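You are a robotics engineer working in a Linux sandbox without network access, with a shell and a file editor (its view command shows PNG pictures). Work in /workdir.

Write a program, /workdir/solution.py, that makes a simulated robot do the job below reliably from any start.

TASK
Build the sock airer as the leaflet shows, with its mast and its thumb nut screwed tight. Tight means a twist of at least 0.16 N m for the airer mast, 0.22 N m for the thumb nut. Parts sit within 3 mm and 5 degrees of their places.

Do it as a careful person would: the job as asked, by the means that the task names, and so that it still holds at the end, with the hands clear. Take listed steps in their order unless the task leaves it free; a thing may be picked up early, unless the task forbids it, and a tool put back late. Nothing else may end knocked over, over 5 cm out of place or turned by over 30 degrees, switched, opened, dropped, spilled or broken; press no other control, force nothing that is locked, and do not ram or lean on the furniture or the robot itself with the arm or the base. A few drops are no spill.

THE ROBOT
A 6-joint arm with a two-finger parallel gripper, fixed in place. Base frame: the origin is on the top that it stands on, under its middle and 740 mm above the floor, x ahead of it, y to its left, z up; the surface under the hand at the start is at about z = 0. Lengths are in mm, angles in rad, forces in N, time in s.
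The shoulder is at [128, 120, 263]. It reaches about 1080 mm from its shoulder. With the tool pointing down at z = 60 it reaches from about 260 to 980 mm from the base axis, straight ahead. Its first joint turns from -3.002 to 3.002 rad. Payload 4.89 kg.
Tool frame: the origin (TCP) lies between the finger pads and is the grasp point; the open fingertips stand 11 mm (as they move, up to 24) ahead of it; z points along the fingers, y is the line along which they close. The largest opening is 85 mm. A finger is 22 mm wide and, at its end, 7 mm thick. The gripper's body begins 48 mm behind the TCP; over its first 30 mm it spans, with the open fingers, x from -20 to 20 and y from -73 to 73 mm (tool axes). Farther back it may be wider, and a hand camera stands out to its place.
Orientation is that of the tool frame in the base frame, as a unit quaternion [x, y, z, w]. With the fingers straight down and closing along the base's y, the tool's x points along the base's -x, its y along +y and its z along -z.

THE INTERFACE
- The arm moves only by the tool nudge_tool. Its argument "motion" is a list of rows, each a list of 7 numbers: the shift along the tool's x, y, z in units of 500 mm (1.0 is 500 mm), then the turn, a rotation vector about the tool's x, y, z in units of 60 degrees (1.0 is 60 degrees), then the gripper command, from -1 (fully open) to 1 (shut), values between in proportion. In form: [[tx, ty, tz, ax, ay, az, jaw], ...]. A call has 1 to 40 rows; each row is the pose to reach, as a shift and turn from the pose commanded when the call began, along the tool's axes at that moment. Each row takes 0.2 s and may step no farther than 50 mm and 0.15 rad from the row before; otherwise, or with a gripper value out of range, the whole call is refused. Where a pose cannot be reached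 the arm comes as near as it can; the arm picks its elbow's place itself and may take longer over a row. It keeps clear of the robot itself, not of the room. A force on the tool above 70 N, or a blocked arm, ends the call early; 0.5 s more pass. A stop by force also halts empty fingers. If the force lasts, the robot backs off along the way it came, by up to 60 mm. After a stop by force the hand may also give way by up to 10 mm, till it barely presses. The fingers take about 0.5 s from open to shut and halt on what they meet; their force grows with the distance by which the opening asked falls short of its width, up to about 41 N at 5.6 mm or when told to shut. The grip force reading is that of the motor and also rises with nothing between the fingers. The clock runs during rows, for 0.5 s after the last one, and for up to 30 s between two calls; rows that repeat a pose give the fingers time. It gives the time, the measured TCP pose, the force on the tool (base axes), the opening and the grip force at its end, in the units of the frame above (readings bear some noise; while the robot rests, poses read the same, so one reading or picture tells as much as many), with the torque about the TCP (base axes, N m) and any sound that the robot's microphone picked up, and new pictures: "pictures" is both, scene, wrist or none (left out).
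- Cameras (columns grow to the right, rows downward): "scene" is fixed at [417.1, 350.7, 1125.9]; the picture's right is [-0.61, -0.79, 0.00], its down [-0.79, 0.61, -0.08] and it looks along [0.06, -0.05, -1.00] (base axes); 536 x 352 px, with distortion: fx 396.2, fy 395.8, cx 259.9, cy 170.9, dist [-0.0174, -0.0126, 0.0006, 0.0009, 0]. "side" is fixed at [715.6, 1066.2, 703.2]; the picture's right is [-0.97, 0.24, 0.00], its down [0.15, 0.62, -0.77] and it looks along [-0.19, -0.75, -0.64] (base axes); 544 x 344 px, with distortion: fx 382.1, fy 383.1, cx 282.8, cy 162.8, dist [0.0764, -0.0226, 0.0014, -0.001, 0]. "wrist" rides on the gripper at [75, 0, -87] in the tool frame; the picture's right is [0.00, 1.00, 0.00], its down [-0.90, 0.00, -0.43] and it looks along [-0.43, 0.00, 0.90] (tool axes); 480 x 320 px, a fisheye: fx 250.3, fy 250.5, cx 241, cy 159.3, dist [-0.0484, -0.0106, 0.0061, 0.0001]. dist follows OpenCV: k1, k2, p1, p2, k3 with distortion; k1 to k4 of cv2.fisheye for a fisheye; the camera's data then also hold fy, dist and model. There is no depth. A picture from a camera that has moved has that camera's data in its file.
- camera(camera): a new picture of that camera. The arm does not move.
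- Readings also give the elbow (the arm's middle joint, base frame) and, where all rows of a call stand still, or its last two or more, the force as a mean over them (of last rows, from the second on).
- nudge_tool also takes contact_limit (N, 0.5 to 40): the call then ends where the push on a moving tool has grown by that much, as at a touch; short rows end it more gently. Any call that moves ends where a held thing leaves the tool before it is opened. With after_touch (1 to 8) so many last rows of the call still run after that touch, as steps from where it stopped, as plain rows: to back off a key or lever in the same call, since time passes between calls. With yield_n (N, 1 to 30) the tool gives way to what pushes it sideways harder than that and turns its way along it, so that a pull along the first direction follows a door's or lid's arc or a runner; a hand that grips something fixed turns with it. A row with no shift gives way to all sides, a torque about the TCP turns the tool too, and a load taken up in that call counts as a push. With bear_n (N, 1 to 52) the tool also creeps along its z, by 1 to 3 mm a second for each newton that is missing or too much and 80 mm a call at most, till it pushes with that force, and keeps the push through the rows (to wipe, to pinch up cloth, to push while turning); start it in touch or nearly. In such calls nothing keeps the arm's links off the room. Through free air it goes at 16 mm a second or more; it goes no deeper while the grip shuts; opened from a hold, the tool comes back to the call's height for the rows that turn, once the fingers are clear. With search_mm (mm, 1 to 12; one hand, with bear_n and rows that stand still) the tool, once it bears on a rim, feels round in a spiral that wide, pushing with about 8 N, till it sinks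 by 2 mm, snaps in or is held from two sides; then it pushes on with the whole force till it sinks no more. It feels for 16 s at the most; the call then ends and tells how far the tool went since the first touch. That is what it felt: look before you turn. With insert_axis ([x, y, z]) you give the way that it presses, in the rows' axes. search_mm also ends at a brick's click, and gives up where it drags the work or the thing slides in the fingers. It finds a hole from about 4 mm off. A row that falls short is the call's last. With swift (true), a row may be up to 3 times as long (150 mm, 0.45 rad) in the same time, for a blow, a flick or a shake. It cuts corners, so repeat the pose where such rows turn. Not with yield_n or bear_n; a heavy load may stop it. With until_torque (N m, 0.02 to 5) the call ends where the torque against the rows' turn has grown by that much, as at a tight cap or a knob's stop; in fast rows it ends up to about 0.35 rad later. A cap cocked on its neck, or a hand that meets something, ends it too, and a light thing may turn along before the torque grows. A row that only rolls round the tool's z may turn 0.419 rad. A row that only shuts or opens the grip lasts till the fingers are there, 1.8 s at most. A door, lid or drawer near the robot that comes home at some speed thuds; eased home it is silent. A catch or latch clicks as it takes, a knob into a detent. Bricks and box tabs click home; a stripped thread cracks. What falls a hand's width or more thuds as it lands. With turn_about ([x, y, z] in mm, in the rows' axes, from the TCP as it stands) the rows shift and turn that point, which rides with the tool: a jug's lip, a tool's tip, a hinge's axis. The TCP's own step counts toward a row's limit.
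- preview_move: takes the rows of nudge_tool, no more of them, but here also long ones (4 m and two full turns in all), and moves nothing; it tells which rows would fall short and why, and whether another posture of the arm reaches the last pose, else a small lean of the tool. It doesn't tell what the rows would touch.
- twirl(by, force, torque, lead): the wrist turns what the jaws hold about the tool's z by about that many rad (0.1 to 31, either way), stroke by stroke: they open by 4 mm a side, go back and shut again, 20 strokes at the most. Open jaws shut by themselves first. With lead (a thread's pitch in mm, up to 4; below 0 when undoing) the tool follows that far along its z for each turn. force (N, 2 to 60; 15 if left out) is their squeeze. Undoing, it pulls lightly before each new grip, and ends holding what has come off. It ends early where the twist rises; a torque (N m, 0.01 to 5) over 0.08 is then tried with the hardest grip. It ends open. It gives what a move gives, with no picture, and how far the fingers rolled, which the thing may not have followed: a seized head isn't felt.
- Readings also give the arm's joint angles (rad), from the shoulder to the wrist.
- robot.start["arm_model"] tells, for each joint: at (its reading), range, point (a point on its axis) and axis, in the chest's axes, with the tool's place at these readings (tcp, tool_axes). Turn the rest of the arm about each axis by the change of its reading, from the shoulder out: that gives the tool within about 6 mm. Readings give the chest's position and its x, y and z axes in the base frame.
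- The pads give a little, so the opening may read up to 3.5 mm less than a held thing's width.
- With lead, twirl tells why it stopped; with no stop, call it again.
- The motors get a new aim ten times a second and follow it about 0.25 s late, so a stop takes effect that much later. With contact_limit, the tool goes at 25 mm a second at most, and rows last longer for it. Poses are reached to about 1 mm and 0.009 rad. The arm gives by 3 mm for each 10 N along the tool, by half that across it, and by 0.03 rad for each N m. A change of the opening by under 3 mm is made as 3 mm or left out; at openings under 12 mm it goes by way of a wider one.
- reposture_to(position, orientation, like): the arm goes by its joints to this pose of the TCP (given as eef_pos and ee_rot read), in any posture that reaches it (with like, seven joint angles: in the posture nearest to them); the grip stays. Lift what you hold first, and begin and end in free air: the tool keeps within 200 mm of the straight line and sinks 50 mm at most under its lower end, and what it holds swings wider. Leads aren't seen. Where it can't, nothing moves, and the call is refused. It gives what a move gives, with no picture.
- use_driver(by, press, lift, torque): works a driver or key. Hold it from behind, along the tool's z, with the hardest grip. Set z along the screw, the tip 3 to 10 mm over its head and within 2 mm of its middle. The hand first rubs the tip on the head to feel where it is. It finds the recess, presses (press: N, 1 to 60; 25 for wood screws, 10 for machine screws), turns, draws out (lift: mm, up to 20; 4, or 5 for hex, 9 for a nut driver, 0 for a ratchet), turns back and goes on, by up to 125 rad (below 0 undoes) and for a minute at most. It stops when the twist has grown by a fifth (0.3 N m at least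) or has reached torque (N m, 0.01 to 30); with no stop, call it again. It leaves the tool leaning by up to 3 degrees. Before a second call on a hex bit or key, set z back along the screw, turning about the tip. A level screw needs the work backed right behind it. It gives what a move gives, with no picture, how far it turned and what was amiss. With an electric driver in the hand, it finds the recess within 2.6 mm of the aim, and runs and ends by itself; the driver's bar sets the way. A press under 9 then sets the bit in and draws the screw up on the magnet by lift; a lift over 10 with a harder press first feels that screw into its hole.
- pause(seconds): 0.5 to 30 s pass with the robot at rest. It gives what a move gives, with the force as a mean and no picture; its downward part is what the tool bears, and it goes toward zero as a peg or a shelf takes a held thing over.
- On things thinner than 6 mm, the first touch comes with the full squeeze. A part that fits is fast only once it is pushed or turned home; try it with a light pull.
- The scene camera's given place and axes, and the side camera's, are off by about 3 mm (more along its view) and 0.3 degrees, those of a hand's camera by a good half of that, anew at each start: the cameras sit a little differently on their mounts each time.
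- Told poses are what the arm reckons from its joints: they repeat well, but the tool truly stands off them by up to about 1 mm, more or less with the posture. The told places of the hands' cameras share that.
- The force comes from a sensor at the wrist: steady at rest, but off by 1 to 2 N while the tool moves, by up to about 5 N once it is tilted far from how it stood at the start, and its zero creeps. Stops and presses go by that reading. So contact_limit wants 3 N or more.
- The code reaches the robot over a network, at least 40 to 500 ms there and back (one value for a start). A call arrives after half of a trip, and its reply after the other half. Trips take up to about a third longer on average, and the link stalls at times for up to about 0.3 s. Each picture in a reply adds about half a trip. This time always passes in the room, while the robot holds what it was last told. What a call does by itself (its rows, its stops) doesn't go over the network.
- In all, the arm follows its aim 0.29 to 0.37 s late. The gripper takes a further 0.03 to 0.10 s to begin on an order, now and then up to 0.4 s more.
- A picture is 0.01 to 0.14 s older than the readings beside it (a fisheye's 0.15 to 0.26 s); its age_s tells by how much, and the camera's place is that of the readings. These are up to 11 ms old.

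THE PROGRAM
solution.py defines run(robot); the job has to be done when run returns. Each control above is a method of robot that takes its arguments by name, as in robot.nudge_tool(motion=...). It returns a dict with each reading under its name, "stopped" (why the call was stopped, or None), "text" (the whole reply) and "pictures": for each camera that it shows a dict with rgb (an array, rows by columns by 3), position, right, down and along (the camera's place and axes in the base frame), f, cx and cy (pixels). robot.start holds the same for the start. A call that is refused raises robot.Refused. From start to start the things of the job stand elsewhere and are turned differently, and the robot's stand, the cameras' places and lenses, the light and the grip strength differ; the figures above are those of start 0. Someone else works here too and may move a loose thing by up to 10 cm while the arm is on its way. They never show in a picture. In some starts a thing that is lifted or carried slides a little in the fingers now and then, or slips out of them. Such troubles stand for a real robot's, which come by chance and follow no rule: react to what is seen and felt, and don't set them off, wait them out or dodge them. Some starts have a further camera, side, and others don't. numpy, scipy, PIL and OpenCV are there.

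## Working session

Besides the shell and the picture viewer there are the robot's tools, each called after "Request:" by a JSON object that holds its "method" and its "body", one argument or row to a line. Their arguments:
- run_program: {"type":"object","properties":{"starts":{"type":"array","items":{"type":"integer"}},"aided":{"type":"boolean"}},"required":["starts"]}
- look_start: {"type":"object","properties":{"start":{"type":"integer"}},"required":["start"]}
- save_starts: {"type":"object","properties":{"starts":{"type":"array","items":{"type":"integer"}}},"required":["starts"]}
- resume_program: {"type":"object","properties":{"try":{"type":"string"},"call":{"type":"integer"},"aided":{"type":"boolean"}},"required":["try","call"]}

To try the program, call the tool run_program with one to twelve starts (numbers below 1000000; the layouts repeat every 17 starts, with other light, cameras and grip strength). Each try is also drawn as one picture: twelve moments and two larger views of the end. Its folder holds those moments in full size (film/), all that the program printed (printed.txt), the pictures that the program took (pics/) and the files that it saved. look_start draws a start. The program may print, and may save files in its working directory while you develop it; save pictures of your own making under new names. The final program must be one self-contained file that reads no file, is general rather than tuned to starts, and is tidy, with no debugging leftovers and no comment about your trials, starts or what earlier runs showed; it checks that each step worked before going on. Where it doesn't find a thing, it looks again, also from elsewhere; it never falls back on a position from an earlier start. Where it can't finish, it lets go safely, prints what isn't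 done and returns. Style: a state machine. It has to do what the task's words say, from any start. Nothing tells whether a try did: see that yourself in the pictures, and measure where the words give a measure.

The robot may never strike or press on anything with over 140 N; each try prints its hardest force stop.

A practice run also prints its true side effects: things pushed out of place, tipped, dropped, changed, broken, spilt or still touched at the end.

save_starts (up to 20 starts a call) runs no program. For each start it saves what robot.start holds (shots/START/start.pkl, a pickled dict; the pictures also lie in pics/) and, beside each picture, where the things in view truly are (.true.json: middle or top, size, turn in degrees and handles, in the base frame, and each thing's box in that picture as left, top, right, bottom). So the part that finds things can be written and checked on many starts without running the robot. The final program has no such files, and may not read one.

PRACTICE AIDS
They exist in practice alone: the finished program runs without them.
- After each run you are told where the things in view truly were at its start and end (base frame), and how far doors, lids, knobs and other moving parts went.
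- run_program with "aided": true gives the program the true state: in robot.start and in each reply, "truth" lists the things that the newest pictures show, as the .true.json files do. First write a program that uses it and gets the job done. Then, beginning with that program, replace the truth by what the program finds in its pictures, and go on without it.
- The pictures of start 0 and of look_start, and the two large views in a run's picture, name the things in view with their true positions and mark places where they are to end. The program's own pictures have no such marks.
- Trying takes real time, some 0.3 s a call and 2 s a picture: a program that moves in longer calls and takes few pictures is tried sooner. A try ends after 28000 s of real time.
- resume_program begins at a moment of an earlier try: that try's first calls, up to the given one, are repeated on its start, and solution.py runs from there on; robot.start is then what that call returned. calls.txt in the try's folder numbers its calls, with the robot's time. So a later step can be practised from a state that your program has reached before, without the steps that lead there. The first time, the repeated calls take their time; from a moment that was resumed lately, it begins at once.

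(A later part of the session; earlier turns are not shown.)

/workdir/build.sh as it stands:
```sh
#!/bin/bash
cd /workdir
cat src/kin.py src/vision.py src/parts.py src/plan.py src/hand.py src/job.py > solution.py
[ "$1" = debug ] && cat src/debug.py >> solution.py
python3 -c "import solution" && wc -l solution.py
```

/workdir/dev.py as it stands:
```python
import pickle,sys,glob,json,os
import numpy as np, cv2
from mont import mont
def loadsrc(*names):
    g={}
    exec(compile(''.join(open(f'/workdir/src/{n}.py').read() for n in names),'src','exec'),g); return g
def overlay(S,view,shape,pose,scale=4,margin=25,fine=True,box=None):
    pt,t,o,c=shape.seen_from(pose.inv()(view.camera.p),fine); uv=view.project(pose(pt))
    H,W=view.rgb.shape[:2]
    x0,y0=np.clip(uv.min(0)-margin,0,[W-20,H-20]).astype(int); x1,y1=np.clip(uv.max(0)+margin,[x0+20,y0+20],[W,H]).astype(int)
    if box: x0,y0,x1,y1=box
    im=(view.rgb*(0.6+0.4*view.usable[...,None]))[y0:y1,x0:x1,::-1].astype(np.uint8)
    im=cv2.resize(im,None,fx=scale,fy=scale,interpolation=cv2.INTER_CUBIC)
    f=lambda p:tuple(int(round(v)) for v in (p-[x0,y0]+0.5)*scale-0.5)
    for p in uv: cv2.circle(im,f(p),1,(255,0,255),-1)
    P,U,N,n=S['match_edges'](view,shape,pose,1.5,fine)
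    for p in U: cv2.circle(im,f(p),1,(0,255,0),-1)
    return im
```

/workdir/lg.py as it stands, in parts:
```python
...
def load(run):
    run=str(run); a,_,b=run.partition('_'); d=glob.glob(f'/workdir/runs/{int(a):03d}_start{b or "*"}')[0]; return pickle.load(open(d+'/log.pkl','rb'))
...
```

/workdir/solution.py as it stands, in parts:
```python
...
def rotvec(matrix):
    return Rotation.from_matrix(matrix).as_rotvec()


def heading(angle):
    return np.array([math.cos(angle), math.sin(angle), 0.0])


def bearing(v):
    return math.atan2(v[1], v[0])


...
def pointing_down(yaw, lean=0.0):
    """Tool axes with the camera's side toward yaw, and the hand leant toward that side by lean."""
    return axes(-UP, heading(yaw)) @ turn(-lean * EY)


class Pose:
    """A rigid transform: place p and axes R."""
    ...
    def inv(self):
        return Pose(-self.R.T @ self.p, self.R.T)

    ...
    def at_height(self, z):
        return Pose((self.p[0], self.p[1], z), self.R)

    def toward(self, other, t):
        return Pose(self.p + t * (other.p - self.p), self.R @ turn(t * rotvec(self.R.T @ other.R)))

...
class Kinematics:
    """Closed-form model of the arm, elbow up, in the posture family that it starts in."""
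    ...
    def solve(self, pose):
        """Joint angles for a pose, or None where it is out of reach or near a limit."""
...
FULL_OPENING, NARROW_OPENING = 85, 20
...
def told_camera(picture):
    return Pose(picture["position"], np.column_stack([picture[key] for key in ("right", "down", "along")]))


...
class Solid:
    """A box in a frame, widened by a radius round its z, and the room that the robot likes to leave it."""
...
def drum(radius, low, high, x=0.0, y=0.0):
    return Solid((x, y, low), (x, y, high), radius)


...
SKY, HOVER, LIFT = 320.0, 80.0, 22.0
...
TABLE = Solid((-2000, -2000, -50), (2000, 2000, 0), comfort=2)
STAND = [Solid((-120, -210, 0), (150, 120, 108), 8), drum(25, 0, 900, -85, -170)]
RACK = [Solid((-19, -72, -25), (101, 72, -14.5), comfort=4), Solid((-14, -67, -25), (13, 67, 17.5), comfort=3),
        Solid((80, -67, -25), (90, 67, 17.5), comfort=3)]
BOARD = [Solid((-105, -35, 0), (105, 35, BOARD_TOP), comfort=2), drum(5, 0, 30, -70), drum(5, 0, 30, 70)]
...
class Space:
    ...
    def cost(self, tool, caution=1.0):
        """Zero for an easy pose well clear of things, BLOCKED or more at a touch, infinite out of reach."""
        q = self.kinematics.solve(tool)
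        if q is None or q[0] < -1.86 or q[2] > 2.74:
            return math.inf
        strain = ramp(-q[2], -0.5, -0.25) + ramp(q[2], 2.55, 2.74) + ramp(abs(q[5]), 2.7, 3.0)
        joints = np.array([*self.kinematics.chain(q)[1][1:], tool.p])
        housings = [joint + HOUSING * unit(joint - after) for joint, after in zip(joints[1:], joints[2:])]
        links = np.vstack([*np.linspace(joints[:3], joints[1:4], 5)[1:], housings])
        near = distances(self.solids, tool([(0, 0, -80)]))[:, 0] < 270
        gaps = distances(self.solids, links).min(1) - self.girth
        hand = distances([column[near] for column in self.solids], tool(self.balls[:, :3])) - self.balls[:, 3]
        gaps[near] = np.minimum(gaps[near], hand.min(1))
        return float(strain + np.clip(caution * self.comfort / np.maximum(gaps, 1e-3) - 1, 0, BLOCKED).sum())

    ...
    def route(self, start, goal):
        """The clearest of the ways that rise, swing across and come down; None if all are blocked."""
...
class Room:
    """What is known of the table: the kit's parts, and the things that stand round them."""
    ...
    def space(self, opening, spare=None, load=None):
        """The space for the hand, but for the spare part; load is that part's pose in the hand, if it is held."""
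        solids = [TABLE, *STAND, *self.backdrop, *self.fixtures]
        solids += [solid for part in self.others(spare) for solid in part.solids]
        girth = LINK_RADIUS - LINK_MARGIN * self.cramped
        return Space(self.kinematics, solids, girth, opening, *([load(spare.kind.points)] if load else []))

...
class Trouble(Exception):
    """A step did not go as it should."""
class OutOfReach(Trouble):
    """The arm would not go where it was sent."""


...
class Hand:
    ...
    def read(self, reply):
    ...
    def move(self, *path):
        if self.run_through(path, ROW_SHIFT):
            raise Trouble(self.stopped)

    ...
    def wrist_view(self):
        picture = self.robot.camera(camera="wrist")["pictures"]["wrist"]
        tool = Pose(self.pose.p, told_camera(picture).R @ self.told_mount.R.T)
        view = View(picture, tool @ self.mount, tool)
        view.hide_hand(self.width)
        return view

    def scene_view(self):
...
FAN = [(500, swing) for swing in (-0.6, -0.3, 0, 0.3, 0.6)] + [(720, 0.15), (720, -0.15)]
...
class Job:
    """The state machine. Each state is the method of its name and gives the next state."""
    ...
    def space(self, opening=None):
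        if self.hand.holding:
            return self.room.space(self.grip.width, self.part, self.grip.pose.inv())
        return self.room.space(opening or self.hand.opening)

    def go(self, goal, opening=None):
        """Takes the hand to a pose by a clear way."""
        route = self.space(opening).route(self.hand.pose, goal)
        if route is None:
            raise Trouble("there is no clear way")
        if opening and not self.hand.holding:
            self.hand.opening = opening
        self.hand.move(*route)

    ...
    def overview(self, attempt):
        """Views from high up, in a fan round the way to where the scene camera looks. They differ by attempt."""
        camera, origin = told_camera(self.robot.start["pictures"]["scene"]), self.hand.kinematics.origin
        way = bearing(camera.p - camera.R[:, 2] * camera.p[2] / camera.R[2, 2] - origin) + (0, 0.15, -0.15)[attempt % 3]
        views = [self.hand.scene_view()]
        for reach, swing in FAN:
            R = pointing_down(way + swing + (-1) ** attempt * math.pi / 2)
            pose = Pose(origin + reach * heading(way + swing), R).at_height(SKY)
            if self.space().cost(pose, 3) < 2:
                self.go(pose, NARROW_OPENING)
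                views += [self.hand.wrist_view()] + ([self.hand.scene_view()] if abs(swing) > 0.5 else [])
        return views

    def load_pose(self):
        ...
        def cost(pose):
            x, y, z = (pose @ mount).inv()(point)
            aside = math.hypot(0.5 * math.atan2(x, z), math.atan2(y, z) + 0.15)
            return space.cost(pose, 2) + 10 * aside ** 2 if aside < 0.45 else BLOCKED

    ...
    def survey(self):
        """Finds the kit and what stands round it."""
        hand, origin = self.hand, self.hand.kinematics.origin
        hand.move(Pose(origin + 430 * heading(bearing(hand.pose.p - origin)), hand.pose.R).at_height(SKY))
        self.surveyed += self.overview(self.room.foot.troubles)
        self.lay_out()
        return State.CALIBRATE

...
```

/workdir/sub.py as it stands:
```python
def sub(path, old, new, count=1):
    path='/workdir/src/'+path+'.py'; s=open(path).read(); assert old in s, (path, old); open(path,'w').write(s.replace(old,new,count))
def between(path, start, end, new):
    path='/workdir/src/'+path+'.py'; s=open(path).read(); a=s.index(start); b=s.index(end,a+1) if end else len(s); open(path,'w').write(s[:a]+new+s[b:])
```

```bash
cd /workdir && cat > p29.py <<'EOF'
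from sub import *
sub('plan','''STAND = [Solid((-120, -210, 0), (150, 120, 108), 8), drum(25, 0, 900, -85, -170)]
''','''STAND = [Solid((-120, -210, 0), (150, 120, 108), 8), drum(25, 0, 900, -85, -170)]
SWIVEL_AT_POST = -1.86
''')
sub('plan','q[0] < -1.86 or','q[0] < SWIVEL_AT_POST or')
sub('hand','"""The arm would not go where it was sent."""','"""The arm cannot get to where it is sent."""')
sub('job','raise Trouble("there is no clear way")','raise OutOfReach("there is no clear way")')
sub('job','''            if self.space().cost(pose, 3) < 2:
                self.go(pose, NARROW_OPENING)
                views += [self.hand.wrist_view()] + ([self.hand.scene_view()] if abs(swing) > 0.5 else [])
''','''            if self.space().cost(pose, 3) < 2:
                with contextlib.suppress(OutOfReach):
                    self.go(pose, NARROW_OPENING)
                views += [self.hand.wrist_view()] + ([self.hand.scene_view()] if abs(swing) > 0.5 else [])
''')
sub('job','''        """Finds the kit and what stands round it."""
        hand, origin = self.hand, self.hand.kinematics.origin
        hand.move(Pose(origin + 430 * heading(bearing(hand.pose.p - origin)), hand.pose.R).at_height(SKY))
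''','''        """Draws the hand in, clear of the stand's post, and finds the kit and what stands round it."""
        hand, origin = self.hand, self.hand.kinematics.origin
        way = max(bearing(hand.pose.p - origin), SWIVEL_AT_POST + 0.55)
        hand.move(hand.pose.at_height(SKY), Pose(origin + 430 * heading(way), hand.pose.R).at_height(SKY))
''')
EOF
python3 p29.py && ./build.sh && awk 'length>120' solution.py
cat > t76.py <<'EOF'
from lg import *
bad=0
for f in sorted(glob.glob('shots/*/start.pkl')):
    n=int(f.split('/')[1]); st=pickle.load(open(f,'rb')); k=Kinematics(st); room=Room(k); sp=room.space(20)
    R0=Rotation.from_quat(st['ee_rot']).as_matrix(); p0=np.array(st['eef_pos']); s=Pose(p0,R0).at_height(SKY)
    here=Pose(k.origin+430*heading(max(bearing(p0-k.origin),SWIVEL_AT_POST+.55)),R0).at_height(SKY)
    q=[k.solve(s.toward(here,t)) for t in np.linspace(0,1,9)]
    camera=told_camera(st['pictures']['scene']); way=bearing(camera.p-camera.R[:,2]*camera.p[2]/camera.R[2,2]-k.origin); at=here; got=miss=0
    for reach,swing in FAN:
        pose=Pose(k.origin+reach*heading(way+swing),pointing_down(way+swing+math.pi/2)).at_height(SKY)
        if sp.cost(pose,3)<2:
            if sp.route(at,pose): at=pose; got+=1
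            else: miss+=1
    if miss or got<6 or any(a is None for a in q) or min(a[0] for a in q)<-1.8: print(n,'views',got,'no way',miss,[a is not None and round(float(a[0]),2) for a in q])
EOF
python3 t76.py
```

```text
1947 solution.py
103 views 5 no way 0 [-1.0, -1.01, -1.01, -1.02, -1.03, -1.03, -1.04, -1.05, -1.06]
115 views 6 no way 0 [-1.87, -1.84, -1.81, -1.79, -1.76, -1.73, -1.69, -1.66, -1.63]
120 views 6 no way 0 [-1.87, -1.84, -1.81, -1.78, -1.75, -1.72, -1.69, -1.66, -1.63]
1735 views 6 no way 0 [-2.03, -2.0, -1.97, -1.94, -1.9, -1.85, -1.79, -1.71, -1.63]
1764 views 6 no way 0 [-1.94, -1.91, -1.87, -1.83, -1.79, -1.75, -1.71, -1.67, -1.63]
1769 views 6 no way 0 [-1.82, -1.8, -1.77, -1.75, -1.73, -1.7, -1.68, -1.65, -1.63]
1798 views 5 no way 0 [-1.5, -1.51, -1.52, -1.53, -1.54, -1.55, -1.56, -1.58, -1.59]
1815 views 6 no way 0 [-1.93, -1.91, -1.88, -1.86, -1.83, -1.79, -1.75, -1.69, -1.63]
1820 views 5 no way 0 [-1.49, -1.49, -1.49, -1.49, -1.49, -1.5, -1.5, -1.5, -1.5]
1849 views 6 no way 0 [-1.96, -1.94, -1.91, -1.88, -1.85, -1.81, -1.76, -1.7, -1.63]
```

Request:
{"method": "run_program", "body": {
  "starts": [1735,1764,1815,1849,125,126,127,128,129,130,131,132]
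}}

```text
start 1735: the program ran to its end; ended at 62 s after 55 calls; force stops 0; side effects: none; picture: runs/054_start1735/film.png
truly, at the start (base frame, mm): airer foot middle [375.0, -539.0, 25.0], turned 80.0 degrees; drip dish middle [135.0, -429.0, 11.0], turned 65.0 degrees; slotted crown middle [215.0, -232.0, 12.0], turned 44.0 degrees; airer arm middle [416.0, -223.0, 34.0], turned 0.0 degrees; airer arm middle [416.0, -265.0, 34.0], turned 0.0 degrees; airer arm middle [416.0, -307.0, 34.0], turned 0.0 degrees; airer arm middle [416.0, -743.0, 34.0], turned 0.0 degrees; airer arm middle [416.0, -785.0, 34.0], turned 0.0 degrees; airer arm middle [416.0, -827.0, 34.0], turned 0.0 degrees; locking disc middle [233.0, -797.0, 12.0], turned 64.0 degrees; airer mast middle [91.0, -687.0, 15.0], turned -94.0 degrees; thumb nut middle [207.0, -566.0, 13.0], turned -15.0 degrees
truly, at the end (base frame, mm): airer foot middle [375.0, -539.0, 25.0], turned 80.0 degrees; drip dish middle [135.0, -429.0, 11.0], turned 65.0 degrees; slotted crown middle [215.0, -232.0, 12.0], turned 44.0 degrees; airer arm middle [416.0, -223.0, 34.0], turned 0.0 degrees; airer arm middle [416.0, -265.0, 34.0], turned 0.0 degrees; airer arm middle [416.0, -307.0, 34.0], turned 0.0 degrees; airer arm middle [416.0, -743.0, 34.0], turned 0.0 degrees; airer arm middle [416.0, -785.0, 34.0], turned 0.0 degrees; airer arm middle [416.0, -827.0, 34.0], turned 0.0 degrees; locking disc middle [233.0, -797.0, 12.0], turned 64.0 degrees; airer mast middle [91.0, -687.0, 15.0], turned -94.0 degrees; thumb nut middle [207.0, -566.0, 13.0], turned -15.0 degrees
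survey, foot: row 1 steps farther than a row can; nothing moved
survey, foot: row 1 steps farther than a row can; nothing moved
survey, foot: row 1 steps farther than a row can; nothing moved
survey, foot: row 1 steps farther than a row can; nothing moved
survey, foot: row 1 steps farther than a row can; nothing moved
survey, foot: row 1 steps farther than a row can; nothing moved
survey, foot: row 1 steps farther than a row can; nothing moved
survey, foot: row 1 steps farther than a row can; nothing moved
survey, foot: row 1 steps farther than a row can; nothing moved
survey, foot: row 1 steps farther than a row can; nothing moved
survey, foot: row 1 steps farther than a row can; nothing moved
survey, foot: row 1 steps farther than a row can; nothing moved
survey, foot: row 1 steps farther than a row can; nothing moved
survey, foot: row 1 steps farther than a row can; nothing moved
not done: dish, mast, crown, arm, arm, arm, arm, arm, arm, disc, nut

start 1764: the program ran to its end; ended at 946 s after 334 calls; force stops 0; side effects: none; picture: runs/054_start1764/film.png
truly, at the start (base frame, mm): airer foot middle [398.0, -488.0, 25.0], turned 161.0 degrees; drip dish middle [104.0, -513.0, 11.0], turned -135.0 degrees; slotted crown middle [186.0, -349.0, 12.0], turned 3.0 degrees; airer arm middle [416.0, -223.0, 34.0], turned 0.0 degrees; airer arm middle [416.0, -265.0, 34.0], turned 0.0 degrees; airer arm middle [416.0, -307.0, 34.0], turned 0.0 degrees; airer arm middle [416.0, -743.0, 34.0], turned 0.0 degrees; airer arm middle [416.0, -785.0, 34.0], turned 0.0 degrees; airer arm middle [416.0, -827.0, 34.0], turned 0.0 degrees; locking disc middle [302.0, -738.0, 9.0], turned 135.0 degrees; airer mast middle [350.0, -887.0, 17.0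], turned -45.0 degrees; thumb nut middle [126.0, -796.0, 13.0], turned 42.0 degrees
truly, at the end (base frame, mm): airer foot middle [397.0, -488.0, 25.0], turned 161.0 degrees; drip dish middle [397.0, -487.0, 25.0], turned -136.0 degrees; slotted crown middle [397.0, -488.0, 183.0], turned -30.0 degrees; airer arm middle [459.0, -525.0, 189.0], turned -31.0 degrees; airer arm middle [396.0, -560.0, 189.0], turned -91.0 degrees; airer arm middle [398.0, -415.0, 189.0], turned 89.0 degrees; airer arm middle [335.0, -450.0, 189.0], turned 149.0 degrees; airer arm middle [460.0, -452.0, 189.0], turned 29.0 degrees; airer arm middle [334.0, -523.0, 189.0], turned -151.0 degrees; locking disc middle [396.0, -488.0, 213.0], turned 108.0 degrees; airer mast middle [397.0, -488.0, 133.0], turned 95.0 degrees; thumb nut middle [397.0, -488.0, 230.0], turned 24.0 degrees; sock airer leaflet middle [633.0, -463.0, 133.0], turned -89.0 degrees
grasp, disc: the disc is not where it was
grasp, arm: it slipped out of the fingers

start 1815: the program ran to its end; ended at 746 s after 287 calls; force stops 0; side effects: none; picture: runs/054_start1815/film.png
truly, at the start (base frame, mm): airer foot middle [398.0, -488.0, 25.0], turned 161.0 degrees; drip dish middle [104.0, -513.0, 11.0], turned -135.0 degrees; slotted crown middle [186.0, -349.0, 12.0], turned 3.0 degrees; airer arm middle [416.0, -223.0, 34.0], turned 0.0 degrees; airer arm middle [416.0, -265.0, 34.0], turned 0.0 degrees; airer arm middle [416.0, -307.0, 34.0], turned 0.0 degrees; airer arm middle [416.0, -743.0, 34.0], turned 0.0 degrees; airer arm middle [416.0, -785.0, 34.0], turned 0.0 degrees; airer arm middle [416.0, -827.0, 34.0], turned 0.0 degrees; locking disc middle [302.0, -738.0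, 9.0], turned 135.0 degrees; airer mast middle [351.0, -887.0, 17.0], turned -45.0 degrees; thumb nut middle [126.0, -795.0, 13.0], turned 42.0 degrees
truly, at the end (base frame, mm): airer foot middle [398.0, -488.0, 25.0], turned 161.0 degrees; drip dish middle [399.0, -487.0, 25.0], turned -135.0 degrees; slotted crown middle [398.0, -488.0, 183.0], turned -31.0 degrees; airer arm middle [397.0, -560.0, 189.0], turned -91.0 degrees; airer arm middle [460.0, -526.0, 189.0], turned -31.0 degrees; airer arm middle [336.0, -451.0, 189.0], turned 149.0 degrees; airer arm middle [400.0, -416.0, 189.0], turned 89.0 degrees; airer arm middle [335.0, -523.0, 189.0], turned -151.0 degrees; airer arm middle [462.0, -453.0, 189.0], turned 29.0 degrees; locking disc middle [398.0, -488.0, 213.0], turned 113.0 degrees; airer mast middle [398.0, -488.0, 133.0], turned 86.0 degrees; thumb nut middle [398.0, -488.0, 230.0], turned 16.0 degrees; sock airer leaflet middle [633.0, -463.0, 133.0], turned -89.0 degrees

start 1849: the program ran to its end; ended at 828 s after 292 calls; force stops 0; side effects: none; picture: runs/054_start1849/film.png
truly, at the start (base frame, mm): airer foot middle [398.0, -488.0, 25.0], turned 161.0 degrees; drip dish middle [104.0, -513.0, 11.0], turned -135.0 degrees; slotted crown middle [186.0, -349.0, 12.0], turned 3.0 degrees; airer arm middle [416.0, -223.0, 34.0], turned 0.0 degrees; airer arm middle [416.0, -265.0, 34.0], turned 0.0 degrees; airer arm middle [416.0, -307.0, 34.0], turned 0.0 degrees; airer arm middle [416.0, -743.0, 34.0], turned 0.0 degrees; airer arm middle [416.0, -785.0, 34.0], turned 0.0 degrees; airer arm middle [416.0, -827.0, 34.0], turned 0.0 degrees; locking disc middle [302.0, -738.0, 9.0], turned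 135.0 degrees; airer mast middle [351.0, -887.0, 17.0], turned -45.0 degrees; thumb nut middle [126.0, -795.0, 13.0], turned 42.0 degrees
truly, at the end (base frame, mm): airer foot middle [398.0, -488.0, 25.0], turned 161.0 degrees; drip dish middle [399.0, -488.0, 25.0], turned -135.0 degrees; slotted crown middle [398.0, -488.0, 183.0], turned -91.0 degrees; airer arm middle [335.0, -522.0, 189.0], turned -151.0 degrees; airer arm middle [397.0, -560.0, 189.0], turned -91.0 degrees; airer arm middle [400.0, -415.0, 189.0], turned 89.0 degrees; airer arm middle [462.0, -453.0, 189.0], turned 29.0 degrees; airer arm middle [337.0, -450.0, 189.0], turned 149.0 degrees; airer arm middle [460.0, -525.0, 189.0], turned -31.0 degrees; locking disc middle [399.0, -488.0, 213.0], turned 70.0 degrees; airer mast middle [398.0, -488.0, 133.0], turned 116.0 degrees; thumb nut middle [398.0, -488.0, 230.0], turned -56.0 degrees; sock airer leaflet middle [633.0, -463.0, 133.0], turned -89.0 degrees

start 125: the program ran to its end; ended at 770 s after 290 calls; force stops 0; side effects: none; picture: runs/054_start125/film.png
truly, at the start (base frame, mm): airer foot middle [509.0, -264.0, 25.0], turned -179.0 degrees; drip dish middle [693.0, -219.0, 11.0], turned -177.0 degrees; slotted crown middle [604.0, -419.0, 12.0], turned 96.0 degrees; airer arm middle [877.0, -416.0, 34.0], turned -90.0 degrees; airer arm middle [835.0, -416.0, 34.0], turned -90.0 degrees; airer arm middle [793.0, -416.0, 34.0], turned -90.0 degrees; airer arm middle [357.0, -416.0, 34.0], turned -90.0 degrees; airer arm middle [315.0, -416.0, 34.0], turned -90.0 degrees; airer arm middle [273.0, -416.0, 34.0], turned -90.0 degrees; locking disc middle [184.0, -265.0, 8.0], turned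 -13.0 degrees; airer mast middle [358.0, -106.0, 15.0], turned -86.0 degrees; thumb nut middle [140.0, -410.0, 13.0], turned -146.0 degrees
truly, at the end (base frame, mm): airer foot middle [508.0, -264.0, 25.0], turned -179.0 degrees; drip dish middle [509.0, -264.0, 25.0], turned -178.0 degrees; slotted crown middle [508.0, -264.0, 183.0], turned 102.0 degrees; airer arm middle [454.0, -312.0, 189.0], turned -138.0 degrees; airer arm middle [561.0, -215.0, 189.0], turned 42.0 degrees; airer arm middle [523.0, -334.0, 189.0], turned -78.0 degrees; airer arm middle [439.0, -241.0, 189.0], turned 162.0 degrees; airer arm middle [577.0, -286.0, 189.0], turned -18.0 degrees; airer arm middle [493.0, -193.0, 189.0], turned 102.0 degrees; locking disc middle [508.0, -264.0, 213.0], turned -53.0 degrees; airer mast middle [508.0, -264.0, 133.0], turned -44.0 degrees; thumb nut middle [508.0, -264.0, 230.0], turned 178.0 degrees; sock airer leaflet middle [643.0, -604.0, 133.0], turned 175.0 degrees

start 126: the program ran to its end; ended at 890 s after 290 calls; force stops 0; side effects: none; picture: runs/054_start126/film.png
truly, at the start (base frame, mm): airer foot middle [492.0, 301.0, 25.0], turned -106.0 degrees; drip dish middle [598.0, 512.0, 11.0], turned -90.0 degrees; slotted crown middle [933.0, 536.0, 12.0], turned -97.0 degrees; airer arm middle [844.0, 397.0, 34.0], turned -45.0 degrees; airer arm middle [814.0, 367.0, 34.0], turned -45.0 degrees; airer arm middle [784.0, 337.0, 34.0], turned -45.0 degrees; airer arm middle [476.0, 29.0, 34.0], turned -45.0 degrees; airer arm middle [446.0, -1.0, 34.0], turned -45.0 degrees; airer arm middle [416.0, -30.0, 34.0], turned -45.0 degrees; locking disc middle [646.0, 225.0, 4.0], turned -166.0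 degrees; airer mast middle [375.0, -131.0, 15.0], turned -160.0 degrees; thumb nut middle [366.0, 184.0, 21.0], turned -141.0 degrees; sock airer leaflet middle [780.0, 69.0, 133.0], turned -134.0 degrees
truly, at the end (base frame, mm): airer foot middle [492.0, 301.0, 25.0], turned -106.0 degrees; drip dish middle [492.0, 300.0, 25.0], turned -91.0 degrees; slotted crown middle [492.0, 301.0, 183.0], turned -13.0 degrees; airer arm middle [471.0, 370.0, 189.0], turned 106.0 degrees; airer arm middle [562.0, 283.0, 189.0], turned -14.0 degrees; airer arm middle [542.0, 353.0, 189.0], turned 46.0 degrees; airer arm middle [442.0, 248.0, 189.0], turned -133.0 degrees; airer arm middle [421.0, 318.0, 189.0], turned 166.0 degrees; airer arm middle [512.0, 231.0, 189.0], turned -74.0 degrees; locking disc middle [491.0, 301.0, 213.0], turned 160.0 degrees; airer mast middle [492.0, 301.0, 133.0], turned 56.0 degrees; thumb nut middle [492.0, 301.0, 230.0], turned -178.0 degrees; sock airer leaflet middle [780.0, 69.0, 133.0], turned -134.0 degrees

start 127: the program ran to its end; ended at 640 s after 375 calls; force stops 0; side effects: none; picture: runs/054_start127/film.png
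truly, at the start (base frame, mm): airer foot middle [497.0, 90.0, 25.0], turned -44.0 degrees; drip dish middle [462.0, 559.0, 11.0], turned 64.0 degrees; slotted crown middle [657.0, 166.0, 12.0], turned -116.0 degrees; airer arm middle [773.0, 326.0, 34.0], turned -45.0 degrees; airer arm middle [743.0, 296.0, 34.0], turned -45.0 degrees; airer arm middle [713.0, 267.0, 34.0], turned -45.0 degrees; airer arm middle [405.0, -42.0, 34.0], turned -45.0 degrees; airer arm middle [375.0, -71.0, 34.0], turned -45.0 degrees; airer arm middle [346.0, -101.0, 34.0], turned -45.0 degrees; locking disc middle [580.0, 300.0, 4.0], turned 84.0 degrees; airer mast middle [377.0, 107.0, 15.0], turned -115.0 degrees; thumb nut middle [294.0, 184.0, 13.0], turned 98.0 degrees; sock airer leaflet middle [669.0, -64.0, 133.0], turned -135.0 degrees
truly, at the end (base frame, mm): airer foot middle [497.0, 90.0, 25.0], turned -44.0 degrees; drip dish middle [462.0, 559.0, 11.0], turned 64.0 degrees; slotted crown middle [657.0, 166.0, 12.0], turned -116.0 degrees; airer arm middle [773.0, 326.0, 34.0], turned -45.0 degrees; airer arm middle [743.0, 296.0, 34.0], turned -45.0 degrees; airer arm middle [713.0, 267.0, 34.0], turned -45.0 degrees; airer arm middle [405.0, -42.0, 34.0], turned -45.0 degrees; airer arm middle [375.0, -71.0, 34.0], turned -45.0 degrees; airer arm middle [346.0, -101.0, 34.0], turned -45.0 degrees; locking disc middle [580.0, 300.0, 4.0], turned 84.0 degrees; airer mast middle [377.0, 107.0, 15.0], turned -115.0 degrees; thumb nut middle [294.0, 184.0, 13.0], turned 98.0 degrees
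grasp, dish: the dish is not where it was
grasp, dish: the dish is not where it was
grasp, dish: the dish is not where it was
grasp, dish: the dish is not where it was
grasp, dish: the dish is not where it was
grasp, dish: the dish is not where it was
grasp, dish: the dish is not where it was
grasp, dish: the dish is not where it was
grasp, dish: the dish is not where it was
grasp, dish: the dish is not where it was
grasp, dish: the dish is not where it was
grasp, dish: the dish is not where it was
grasp, dish: the dish is not where it was
grasp, dish: the dish is not where it was
not done: dish, mast, crown, arm, arm, arm, arm, arm, arm, disc, nut

start 128: the program ran to its end; ended at 783 s after 294 calls; force stops 0; side effects: none; picture: runs/054_start128/film.png
truly, at the start (base frame, mm): airer foot middle [485.0, -277.0, 25.0], turned -137.0 degrees; drip dish middle [718.0, -127.0, 11.0], turned -38.0 degrees; slotted crown middle [909.0, -249.0, 12.0], turned 109.0 degrees; airer arm middle [827.0, -366.0, 34.0], turned -90.0 degrees; airer arm middle [785.0, -366.0, 34.0], turned -90.0 degrees; airer arm middle [743.0, -366.0, 34.0], turned -90.0 degrees; airer arm middle [307.0, -366.0, 34.0], turned -90.0 degrees; airer arm middle [265.0, -366.0, 34.0], turned -90.0 degrees; airer arm middle [223.0, -366.0, 34.0], turned -90.0 degrees; locking disc middle [515.0, -97.0, 4.0], turned 12.0 degrees; airer mast middle [102.0, -254.0, 16.0], turned 16.0 degrees; thumb nut middle [177.0, -361.0, 15.0], turned -1.0 degrees; wool rinse flask cap middle [78.0, -595.0, 177.0], turned -178.0 degrees; wool rinse flask middle [78.0, -595.0, 93.0], turned -178.0 degrees; sock airer leaflet middle [515.0, -544.0, 133.0], turned -178.0 degrees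; washing line carton middle [-53.0, -596.0, 40.0], turned -178.0 degrees
truly, at the end (base frame, mm): airer foot middle [485.0, -277.0, 25.0], turned -138.0 degrees; drip dish middle [485.0, -276.0, 25.0], turned -38.0 degrees; slotted crown middle [484.0, -277.0, 183.0], turned 104.0 degrees; airer arm middle [432.0, -327.0, 189.0], turned -137.0 degrees; airer arm middle [537.0, -228.0, 189.0], turned 43.0 degrees; airer arm middle [415.0, -256.0, 189.0], turned 163.0 degrees; airer arm middle [468.0, -207.0, 189.0], turned 103.0 degrees; airer arm middle [501.0, -348.0, 189.0], turned -77.0 degrees; airer arm middle [554.0, -299.0, 189.0], turned -17.0 degrees; locking disc middle [484.0, -276.0, 213.0], turned -24.0 degrees; airer mast middle [485.0, -277.0, 133.0], turned -39.0 degrees; thumb nut middle [485.0, -277.0, 230.0], turned -11.0 degrees; sock airer leaflet middle [515.0, -544.0, 133.0], turned -178.0 degrees
look, mast: it has moved
grasp, mast: there is no room to take it

start 129: the program ran to its end; ended at 933 s after 356 calls; force stops 0; side effects: none; picture: runs/054_start129/film.png
truly, at the start (base frame, mm): airer foot middle [584.0, -316.0, 25.0], turned 95.0 degrees; drip dish middle [954.0, -131.0, 11.0], turned 136.0 degrees; slotted crown middle [972.0, -409.0, 12.0], turned -122.0 degrees; airer arm middle [877.0, -416.0, 34.0], turned -90.0 degrees; airer arm middle [835.0, -416.0, 34.0], turned -90.0 degrees; airer arm middle [793.0, -416.0, 34.0], turned -90.0 degrees; airer arm middle [357.0, -416.0, 34.0], turned -90.0 degrees; airer arm middle [315.0, -416.0, 34.0], turned -90.0 degrees; airer arm middle [273.0, -416.0, 34.0], turned -90.0 degrees; locking disc middle [314.0, -131.0, 4.0], turned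 125.0 degrees; airer mast middle [454.0, -122.0, 15.0], turned -54.0 degrees; thumb nut middle [556.0, -471.0, 13.0], turned -89.0 degrees
truly, at the end (base frame, mm): airer foot middle [584.0, -316.0, 25.0], turned 94.0 degrees; drip dish middle [585.0, -316.0, 25.0], turned 135.0 degrees; slotted crown middle [584.0, -316.0, 183.0], turned -128.0 degrees; airer arm middle [611.0, -383.0, 189.0], turned -68.0 degrees; airer arm middle [656.0, -326.0, 189.0], turned -8.0 degrees; airer arm middle [629.0, -259.0, 189.0], turned 52.0 degrees; airer arm middle [513.0, -305.0, 189.0], turned 172.0 degrees; airer arm middle [557.0, -249.0, 189.0], turned 112.0 degrees; airer arm middle [540.0, -373.0, 189.0], turned -128.0 degrees; locking disc middle [584.0, -316.0, 213.0], turned 100.0 degrees; airer mast middle [584.0, -316.0, 133.0], turned -16.0 degrees; thumb nut middle [584.0, -316.0, 230.0], turned -105.0 degrees; sock airer leaflet middle [544.0, -619.0, 133.0], turned -177.0 degrees
grasp, arm: it slipped out of the fingers
grasp, arm: it slipped out of the fingers

start 130: the program ran to its end; ended at 760 s after 258 calls; force stops 0; side effects: none; picture: runs/054_start130/film.png
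truly, at the start (base frame, mm): airer foot middle [476.0, 289.0, 25.0], turned 43.0 degrees; drip dish middle [668.0, 190.0, 11.0], turned -12.0 degrees; slotted crown middle [767.0, 500.0, 12.0], turned 88.0 degrees; airer arm middle [844.0, 326.0, 34.0], turned -45.0 degrees; airer arm middle [814.0, 296.0, 34.0], turned -45.0 degrees; airer arm middle [784.0, 266.0, 34.0], turned -45.0 degrees; airer arm middle [476.0, -42.0, 34.0], turned -45.0 degrees; airer arm middle [446.0, -72.0, 34.0], turned -45.0 degrees; airer arm middle [416.0, -101.0, 34.0], turned -45.0 degrees; locking disc middle [523.0, 131.0, 4.0], turned 13.0 degrees; airer mast middle [523.0, -17.0, 18.0], turned -164.0 degrees; thumb nut middle [294.0, -4.0, 21.0], turned -179.0 degrees; wool rinse flask cap middle [476.0, -366.0, 177.0], turned -133.0 degrees; wool rinse flask middle [476.0, -366.0, 93.0], turned -133.0 degrees; sock airer leaflet middle [765.0, -23.0, 133.0], turned -135.0 degrees; washing line carton middle [384.0, -459.0, 40.0], turned -133.0 degrees
truly, at the end (base frame, mm): airer foot middle [476.0, 289.0, 25.0], turned 43.0 degrees; drip dish middle [476.0, 290.0, 25.0], turned -13.0 degrees; slotted crown middle [476.0, 290.0, 183.0], turned 109.0 degrees; airer arm middle [498.0, 221.0, 189.0], turned -72.0 degrees; airer arm middle [405.0, 304.0, 189.0], turned 168.0 degrees; airer arm middle [428.0, 236.0, 189.0], turned -132.0 degrees; airer arm middle [524.0, 344.0, 189.0], turned 49.0 degrees; airer arm middle [546.0, 275.0, 189.0], turned -12.0 degrees; airer arm middle [453.0, 358.0, 189.0], turned 108.0 degrees; locking disc middle [476.0, 290.0, 213.0], turned -26.0 degrees; airer mast middle [476.0, 289.0, 133.0], turned 38.0 degrees; thumb nut middle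 [476.0, 289.0, 230.0], turned 138.0 degrees

start 131: the program ran to its end; ended at 895 s after 317 calls; force stops 0; side effects: none; picture: runs/054_start131/film.png
truly, at the start (base frame, mm): airer foot middle [428.0, 318.0, 25.0], turned -98.0 degrees; drip dish middle [591.0, 573.0, 11.0], turned 119.0 degrees; slotted crown middle [603.0, 161.0, 12.0], turned 85.0 degrees; airer arm middle [844.0, 397.0, 34.0], turned -45.0 degrees; airer arm middle [814.0, 367.0, 34.0], turned -45.0 degrees; airer arm middle [784.0, 337.0, 34.0], turned -45.0 degrees; airer arm middle [476.0, 29.0, 34.0], turned -45.0 degrees; airer arm middle [446.0, -1.0, 34.0], turned -45.0 degrees; airer arm middle [416.0, -30.0, 34.0], turned -45.0 degrees; locking disc middle [543.0, 62.0, 4.0], turned 16.0 degrees; airer mast middle [359.0, -68.0, 15.0], turned 162.0 degrees; thumb nut middle [536.0, -123.0, 13.0], turned 172.0 degrees; wool rinse flask cap middle [476.0, -295.0, 177.0], turned -133.0 degrees; wool rinse flask middle [476.0, -295.0, 93.0], turned -133.0 degrees; washing line carton middle [384.0, -389.0, 40.0], turned -133.0 degrees
truly, at the end (base frame, mm): airer foot middle [428.0, 318.0, 25.0], turned -98.0 degrees; drip dish middle [428.0, 319.0, 25.0], turned 119.0 degrees; slotted crown middle [428.0, 318.0, 183.0], turned 124.0 degrees; airer arm middle [468.0, 257.0, 189.0], turned -57.0 degrees; airer arm middle [389.0, 378.0, 189.0], turned 123.0 degrees; airer arm middle [461.0, 382.0, 189.0], turned 63.0 degrees; airer arm middle [356.0, 314.0, 189.0], turned -177.0 degrees; airer arm middle [500.0, 322.0, 189.0], turned 3.0 degrees; airer arm middle [396.0, 253.0, 189.0], turned -117.0 degrees; locking disc middle [427.0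, 318.0, 213.0], turned -5.0 degrees; airer mast middle [428.0, 318.0, 133.0], turned 26.0 degrees; thumb nut middle [428.0, 318.0, 230.0], turned 150.0 degrees

start 132: the program ran to its end; ended at 888 s after 322 calls; force stops 0; side effects: none; picture: runs/054_start132/film.png
truly, at the start (base frame, mm): airer foot middle [398.0, -488.0, 25.0], turned 161.0 degrees; drip dish middle [104.0, -513.0, 11.0], turned -135.0 degrees; slotted crown middle [186.0, -349.0, 12.0], turned 3.0 degrees; airer arm middle [416.0, -223.0, 34.0], turned 0.0 degrees; airer arm middle [416.0, -265.0, 34.0], turned 0.0 degrees; airer arm middle [416.0, -307.0, 34.0], turned 0.0 degrees; airer arm middle [416.0, -743.0, 34.0], turned 0.0 degrees; airer arm middle [416.0, -785.0, 34.0], turned 0.0 degrees; airer arm middle [416.0, -827.0, 34.0], turned 0.0 degrees; locking disc middle [302.0, -738.0, 9.0], turned 135.0 degrees; airer mast middle [351.0, -887.0, 17.0], turned -45.0 degrees; thumb nut middle [126.0, -795.0, 13.0], turned 42.0 degrees; sock airer leaflet middle [633.0, -463.0, 133.0], turned -89.0 degrees
truly, at the end (base frame, mm): airer foot middle [407.0, -573.0, 25.0], turned 161.0 degrees; drip dish middle [407.0, -572.0, 25.0], turned -135.0 degrees; slotted crown middle [407.0, -572.0, 183.0], turned -35.0 degrees; airer arm middle [473.0, -542.0, 189.0], turned 25.0 degrees; airer arm middle [341.0, -602.0, 189.0], turned -155.0 degrees; airer arm middle [401.0, -644.0, 189.0], turned -95.0 degrees; airer arm middle [348.0, -530.0, 189.0], turned 144.0 degrees; airer arm middle [466.0, -614.0, 189.0], turned -35.0 degrees; airer arm middle [414.0, -501.0, 189.0], turned 85.0 degrees; locking disc middle [407.0, -572.0, 213.0],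 turned 117.0 degrees; airer mast middle [407.0, -573.0, 133.0], turned 109.0 degrees; thumb nut middle [407.0, -573.0, 230.0], turned 24.0 degrees; sock airer leaflet middle [633.0, -463.0, 133.0], turned -89.0 degrees
calibrate, foot: the foot is not where it was
```

```bash
cd /workdir; head -12 runs/054_start1735/calls.txt; ls runs/054_start1735/pics | head -5; sed -n 28,62p runs/054_start127/calls.txt | tr '\n' ';'; ls runs/054_start127/pics | sed -n 15,30p | tr '\n' ' '; python3 -c "
import pickle; s=pickle.load(open('shots/1735/start.pkl','rb')); print(s['text'][:600])"
```

```text
1 1.2 s nudge_tool
2 3.0 s nudge_tool
3 4.3 s nudge_tool
4 5.7 s nudge_tool
5 7.5 s nudge_tool
6 8.8 s nudge_tool
7 10.3 s nudge_tool
8 12.0 s nudge_tool
9 13.4 s nudge_tool
10 14.8 s nudge_tool
11 16.5 s nudge_tool
12 17.9 s nudge_tool
000_scene.json
000_scene.png
000_side.json
000_side.png
000_wrist.json
28 53.9 s camera;29 67.0 s nudge_tool;30 67.4 s camera;31 69.3 s nudge_tool;32 73.4 s nudge_tool;33 73.7 s camera;34 75.2 s nudge_tool;35 76.7 s nudge_tool;36 77.0 s camera;37 82.4 s nudge_tool;38 86.0 s nudge_tool;39 86.3 s camera;40 86.7 s camera;41 89.1 s nudge_tool;42 89.3 s camera;43 91.8 s nudge_tool;44 92.0 s camera;45 94.6 s nudge_tool;46 94.9 s camera;47 97.3 s nudge_tool;48 97.5 s camera;49 97.9 s camera;50 101.1 s nudge_tool;51 101.4 s camera;52 104.1 s nudge_tool;53 104.4 s camera;54 109.6 s nudge_tool;55 109.9 s camera;56 112.2 s nudge_tool;57 112.5 s camera;58 114.3 s nudge_tool;59 118.5 s nudge_tool;60 118.8 s camera;61 120.3 s nudge_tool;62 121.8 s nudge_tool;011_wrist.json 011_wrist.png 013_wrist.json 013_wrist.png 016_wrist.json 016_wrist.png 017_scene.json 017_scene.png 019_wrist.json 019_wrist.png 022_wrist.json 022_wrist.png 025_wrist.json 025_wrist.png 027_wrist.json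 027_wrist.png time: 0.0
eef_pos: [-163.1, -758.6, 308.2]
ee_rot: [-0.001, 1.0, 0.0, 0.0]
contact_force: [0.0, 0.0, 0.0]
torque: [0.0, 0.0, 0.0]
gripper_width: 85.1
gripper_force: 0.0
joint angles: [-2.028, 0.745, 0.0, 0.892, 1.635, 1.571, -2.028]
elbow: [-61.1, -262.1, 575.9]
chest position: [0.1, 0.1, 263.0]
chest axes: [[1.0, 0.0004, 0.0], [-0.0004, 1.0, 0.0], [0.0, 0.0, 1.0]]
```

```bash
cd /workdir && python3 -c "
from PIL import Image
import glob
a=[Image.open('shots/1735/pics/000_side.png'),Image.open('shots/1735/pics/000_scene.png'),Image.open(sorted(glob.glob('runs/054_start1735/film/*'))[3]),Image.open(sorted(glob.glob('runs/054_start1735/film/*'))[-1])]
m=Image.new('RGB',(1000,660))
for i,x in enumerate(a): m.paste(x.convert('RGB').resize((500,330)),(500*(i%2),330*(i//2)))
m.save('v/a.png')"
```

```text
(no output)
```

View /workdir/v/a.png

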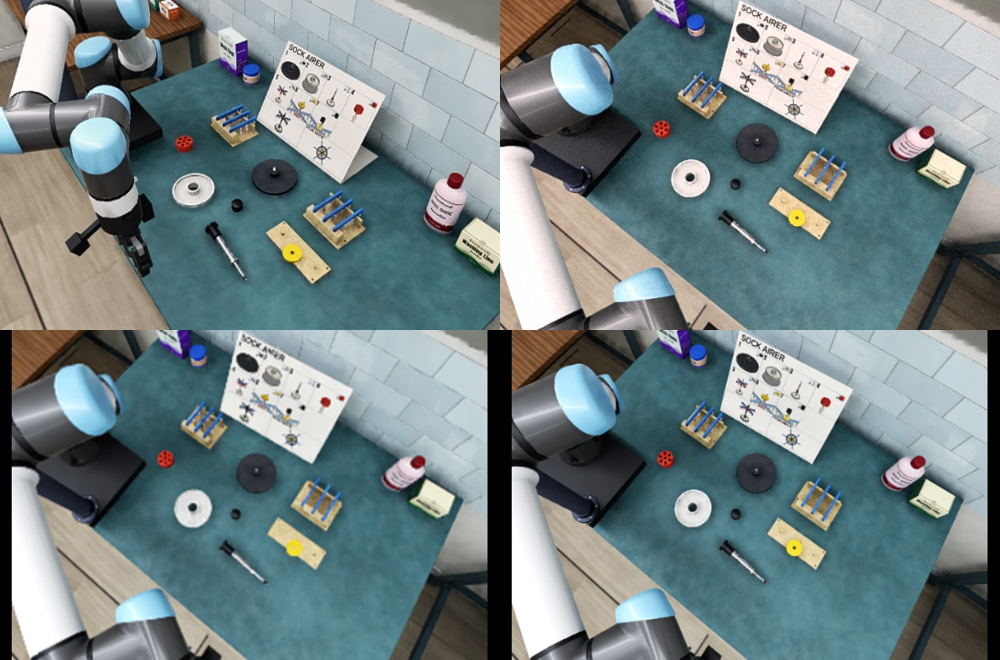

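```bash
cd /workdir && ./build.sh >/dev/null && cat >> solution.py <<'EOF'


def run(robot):
    job = Job(robot); hand = job.hand; k = hand.kinematics; origin = k.origin
    def rows(path):
        out = []
        for pose in path:
            s = hand.pose.inv() @ pose; out.append([*s.p / 500, *rotvec(s.R) / (math.pi / 3), -1])
        return np.array(out).tolist()
    def line(a, b, n=8): return [a.toward(b, (i + 1) / n) for i in range(n)]
    way = max(bearing(hand.pose.p - origin), SWIVEL_AT_POST + 0.55)
    goal = Pose(origin + 430 * heading(way), hand.pose.R).at_height(SKY)
    r = math.hypot(*(hand.pose.p - origin)[:2])
    side = Pose(origin + r * heading(way), hand.pose.R).at_height(SKY)
    for name, path in (('up', line(hand.pose, hand.pose.at_height(SKY), 2)), ('direct', line(hand.pose, goal)), ('side', line(hand.pose, side) + line(side, goal))):
        print(name, robot.preview_move(motion=rows(path))['text'][:500])
    o = robot.nudge_tool(motion=rows([hand.pose.at_height(SKY)] + line(hand.pose.at_height(SKY), goal, 12))); print(o['text'][:700]); hand.read(o)
    o = robot.nudge_tool(motion=rows(line(hand.pose, side, 12))); print(o['text'][:700]); hand.read(o)
    o = robot.nudge_tool(motion=rows(line(hand.pose, goal, 14))); print(o['text'][:700]); hand.read(o)
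EOF
```

```text
(no output)
```

Request:
{"method": "run_program", "body": {
  "starts": [1735]
}}

```text
start 1735: the program ran to its end; ended at 10 s after 6 calls; force stops 0; side effects: none; picture: runs/055_start1735/film.png
truly, at the start (base frame, mm): airer foot middle [375.0, -539.0, 25.0], turned 80.0 degrees; drip dish middle [135.0, -429.0, 11.0], turned 65.0 degrees; slotted crown middle [215.0, -232.0, 12.0], turned 44.0 degrees; airer arm middle [416.0, -223.0, 34.0], turned 0.0 degrees; airer arm middle [416.0, -265.0, 34.0], turned 0.0 degrees; airer arm middle [416.0, -307.0, 34.0], turned 0.0 degrees; airer arm middle [416.0, -743.0, 34.0], turned 0.0 degrees; airer arm middle [416.0, -785.0, 34.0], turned 0.0 degrees; airer arm middle [416.0, -827.0, 34.0], turned 0.0 degrees; locking disc middle [233.0, -797.0, 12.0], turned 64.0 degrees; airer mast middle [91.0, -687.0, 15.0], turned -94.0 degrees; thumb nut middle [207.0, -566.0, 13.0], turned -15.0 degrees
truly, at the end (base frame, mm): airer foot middle [375.0, -539.0, 25.0], turned 80.0 degrees; drip dish middle [135.0, -429.0, 11.0], turned 65.0 degrees; slotted crown middle [215.0, -232.0, 12.0], turned 44.0 degrees; airer arm middle [416.0, -223.0, 34.0], turned 0.0 degrees; airer arm middle [416.0, -265.0, 34.0], turned 0.0 degrees; airer arm middle [416.0, -307.0, 34.0], turned 0.0 degrees; airer arm middle [416.0, -743.0, 34.0], turned 0.0 degrees; airer arm middle [416.0, -785.0, 34.0], turned 0.0 degrees; airer arm middle [416.0, -827.0, 34.0], turned 0.0 degrees; locking disc middle [233.0, -797.0, 12.0], turned 64.0 degrees; airer mast middle [91.0, -687.0, 15.0], turned -94.0 degrees; thumb nut middle [207.0, -566.0, 13.0], turned -15.0 degrees
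up every row is in reach
direct would fall short: row 1, 2, 3, 4, 5, 6, 7, 8 (row 1: the arm would meet the robot's body; short by 45.0 mm and 0.0 rad; another posture of the arm reaches the last pose)
side every row is in reach
time: 2.2
eef_pos: [-154.1, -748.7, 320.0]
ee_rot: [-0.001, 1.0, 0.0, -0.001]
contact_force: [-0.3, -0.4, 0.2]
torque: [0.05, -0.05, 0.02]
gripper_width: 85.1
gripper_force: 0.0
joint angles: [-2.023, 0.705, 0.0, 0.929, 1.634, 1.573, -2.023]
elbow: [-54.2, -251.0, 587.1]
out of reach, approached as far as the arm can: row 2 (row 2: the arm would meet the robot's body; short by 26.0 mm and 0.0 rad)
joints allow a turn about the tool's z of: [5.061, -1.047]
chest position: [0.1, 0.1, 263.0]
chest axes: [[1.0, 0.0, 0.0], [0.0, 1.0, 0.0], [0.0, 0.0, 1.0]]
time: 5.8
eef_pos: [264.8, -764.1, 319.7]
ee_rot: [-0.001, 1.0, 0.0, -0.001]
contact_force: [-0.6, 0.0, 0.2]
torque: [-0.02, -0.11, -0.01]
gripper_width: 85.1
gripper_force: 0.0
joint angles: [-1.478, 0.745, 0.0, 0.86, 1.604, 1.573, -1.48]
elbow: [94.0, -286.0, 574.9]
joints allow a turn about the tool's z of: [4.538, -1.571]
chest position: [0.1, 0.1, 263.0]
chest axes: [[1.0, 0.0001, 0.0], [-0.0001, 1.0, 0.0], [0.0, 0.0, 1.0]]
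time: 9.6
eef_pos: [171.5, -415.2, 320.1]
ee_rot: [-0.001, 1.0, -0.001, 0.0]
contact_force: [-0.1, -0.4, -0.1]
torque: [0.06, -0.02, 0.02]
gripper_width: 85.1
gripper_force: 0.1
joint angles: [-1.625, -0.152, 0.0, 2.037, 1.887, 1.571, -1.627]
elbow: [71.0, 63.9, 682.9]
joints allow a turn about the tool's z of: [4.538, -1.396]
chest position: [0.1, 0.1, 263.0]
chest axes: [[1.0, 0.0, 0.0], [0.0, 1.0, 0.0], [0.0, 0.0, 1.0]]
```

```bash
cd /workdir && ./build.sh && python3 -c "
from PIL import Image
a=[Image.open('runs/054_start127/pics/%03d_wrist.png'%i) for i in (33,36,57,60)]
m=Image.new('RGB',(960,640))
for i,x in enumerate(a): m.paste(x.convert('RGB'),(480*(i%2),320*(i//2)))
m.save('v/b.png')" || ls runs/054_start127/pics | grep png | sed -n 12,32p | tr '\n' ' '
```

```text
1947 solution.py
019_wrist.png 022_wrist.png 025_wrist.png 027_wrist.png 030_wrist.png 032_wrist.png 035_wrist.png 038_wrist.png 042_wrist.png 045_scene.png 049_wrist.png 050_scene.png 052_wrist.png 055_wrist.png 057_wrist.png 060_wrist.png 061_scene.png 063_wrist.png 066_wrist.png 069_wrist.png 071_wrist.png Traceback (most recent call last):
  File "<string>", line 3, in <module>
    a=[Image.open('runs/054_start127/pics/%03d_wrist.png'%i) for i in (33,36,57,60)]
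       ~~~~~~~~~~^^^^^^^^^^^^^^^^^^^^^^^^^^^^^^^^^^^^^^^^^^^
    fp = builtins.open(filename, "rb")
FileNotFoundError: [Errno 2] No such file or directory: 'runs/054_start127/pics/033_wrist.png'
```

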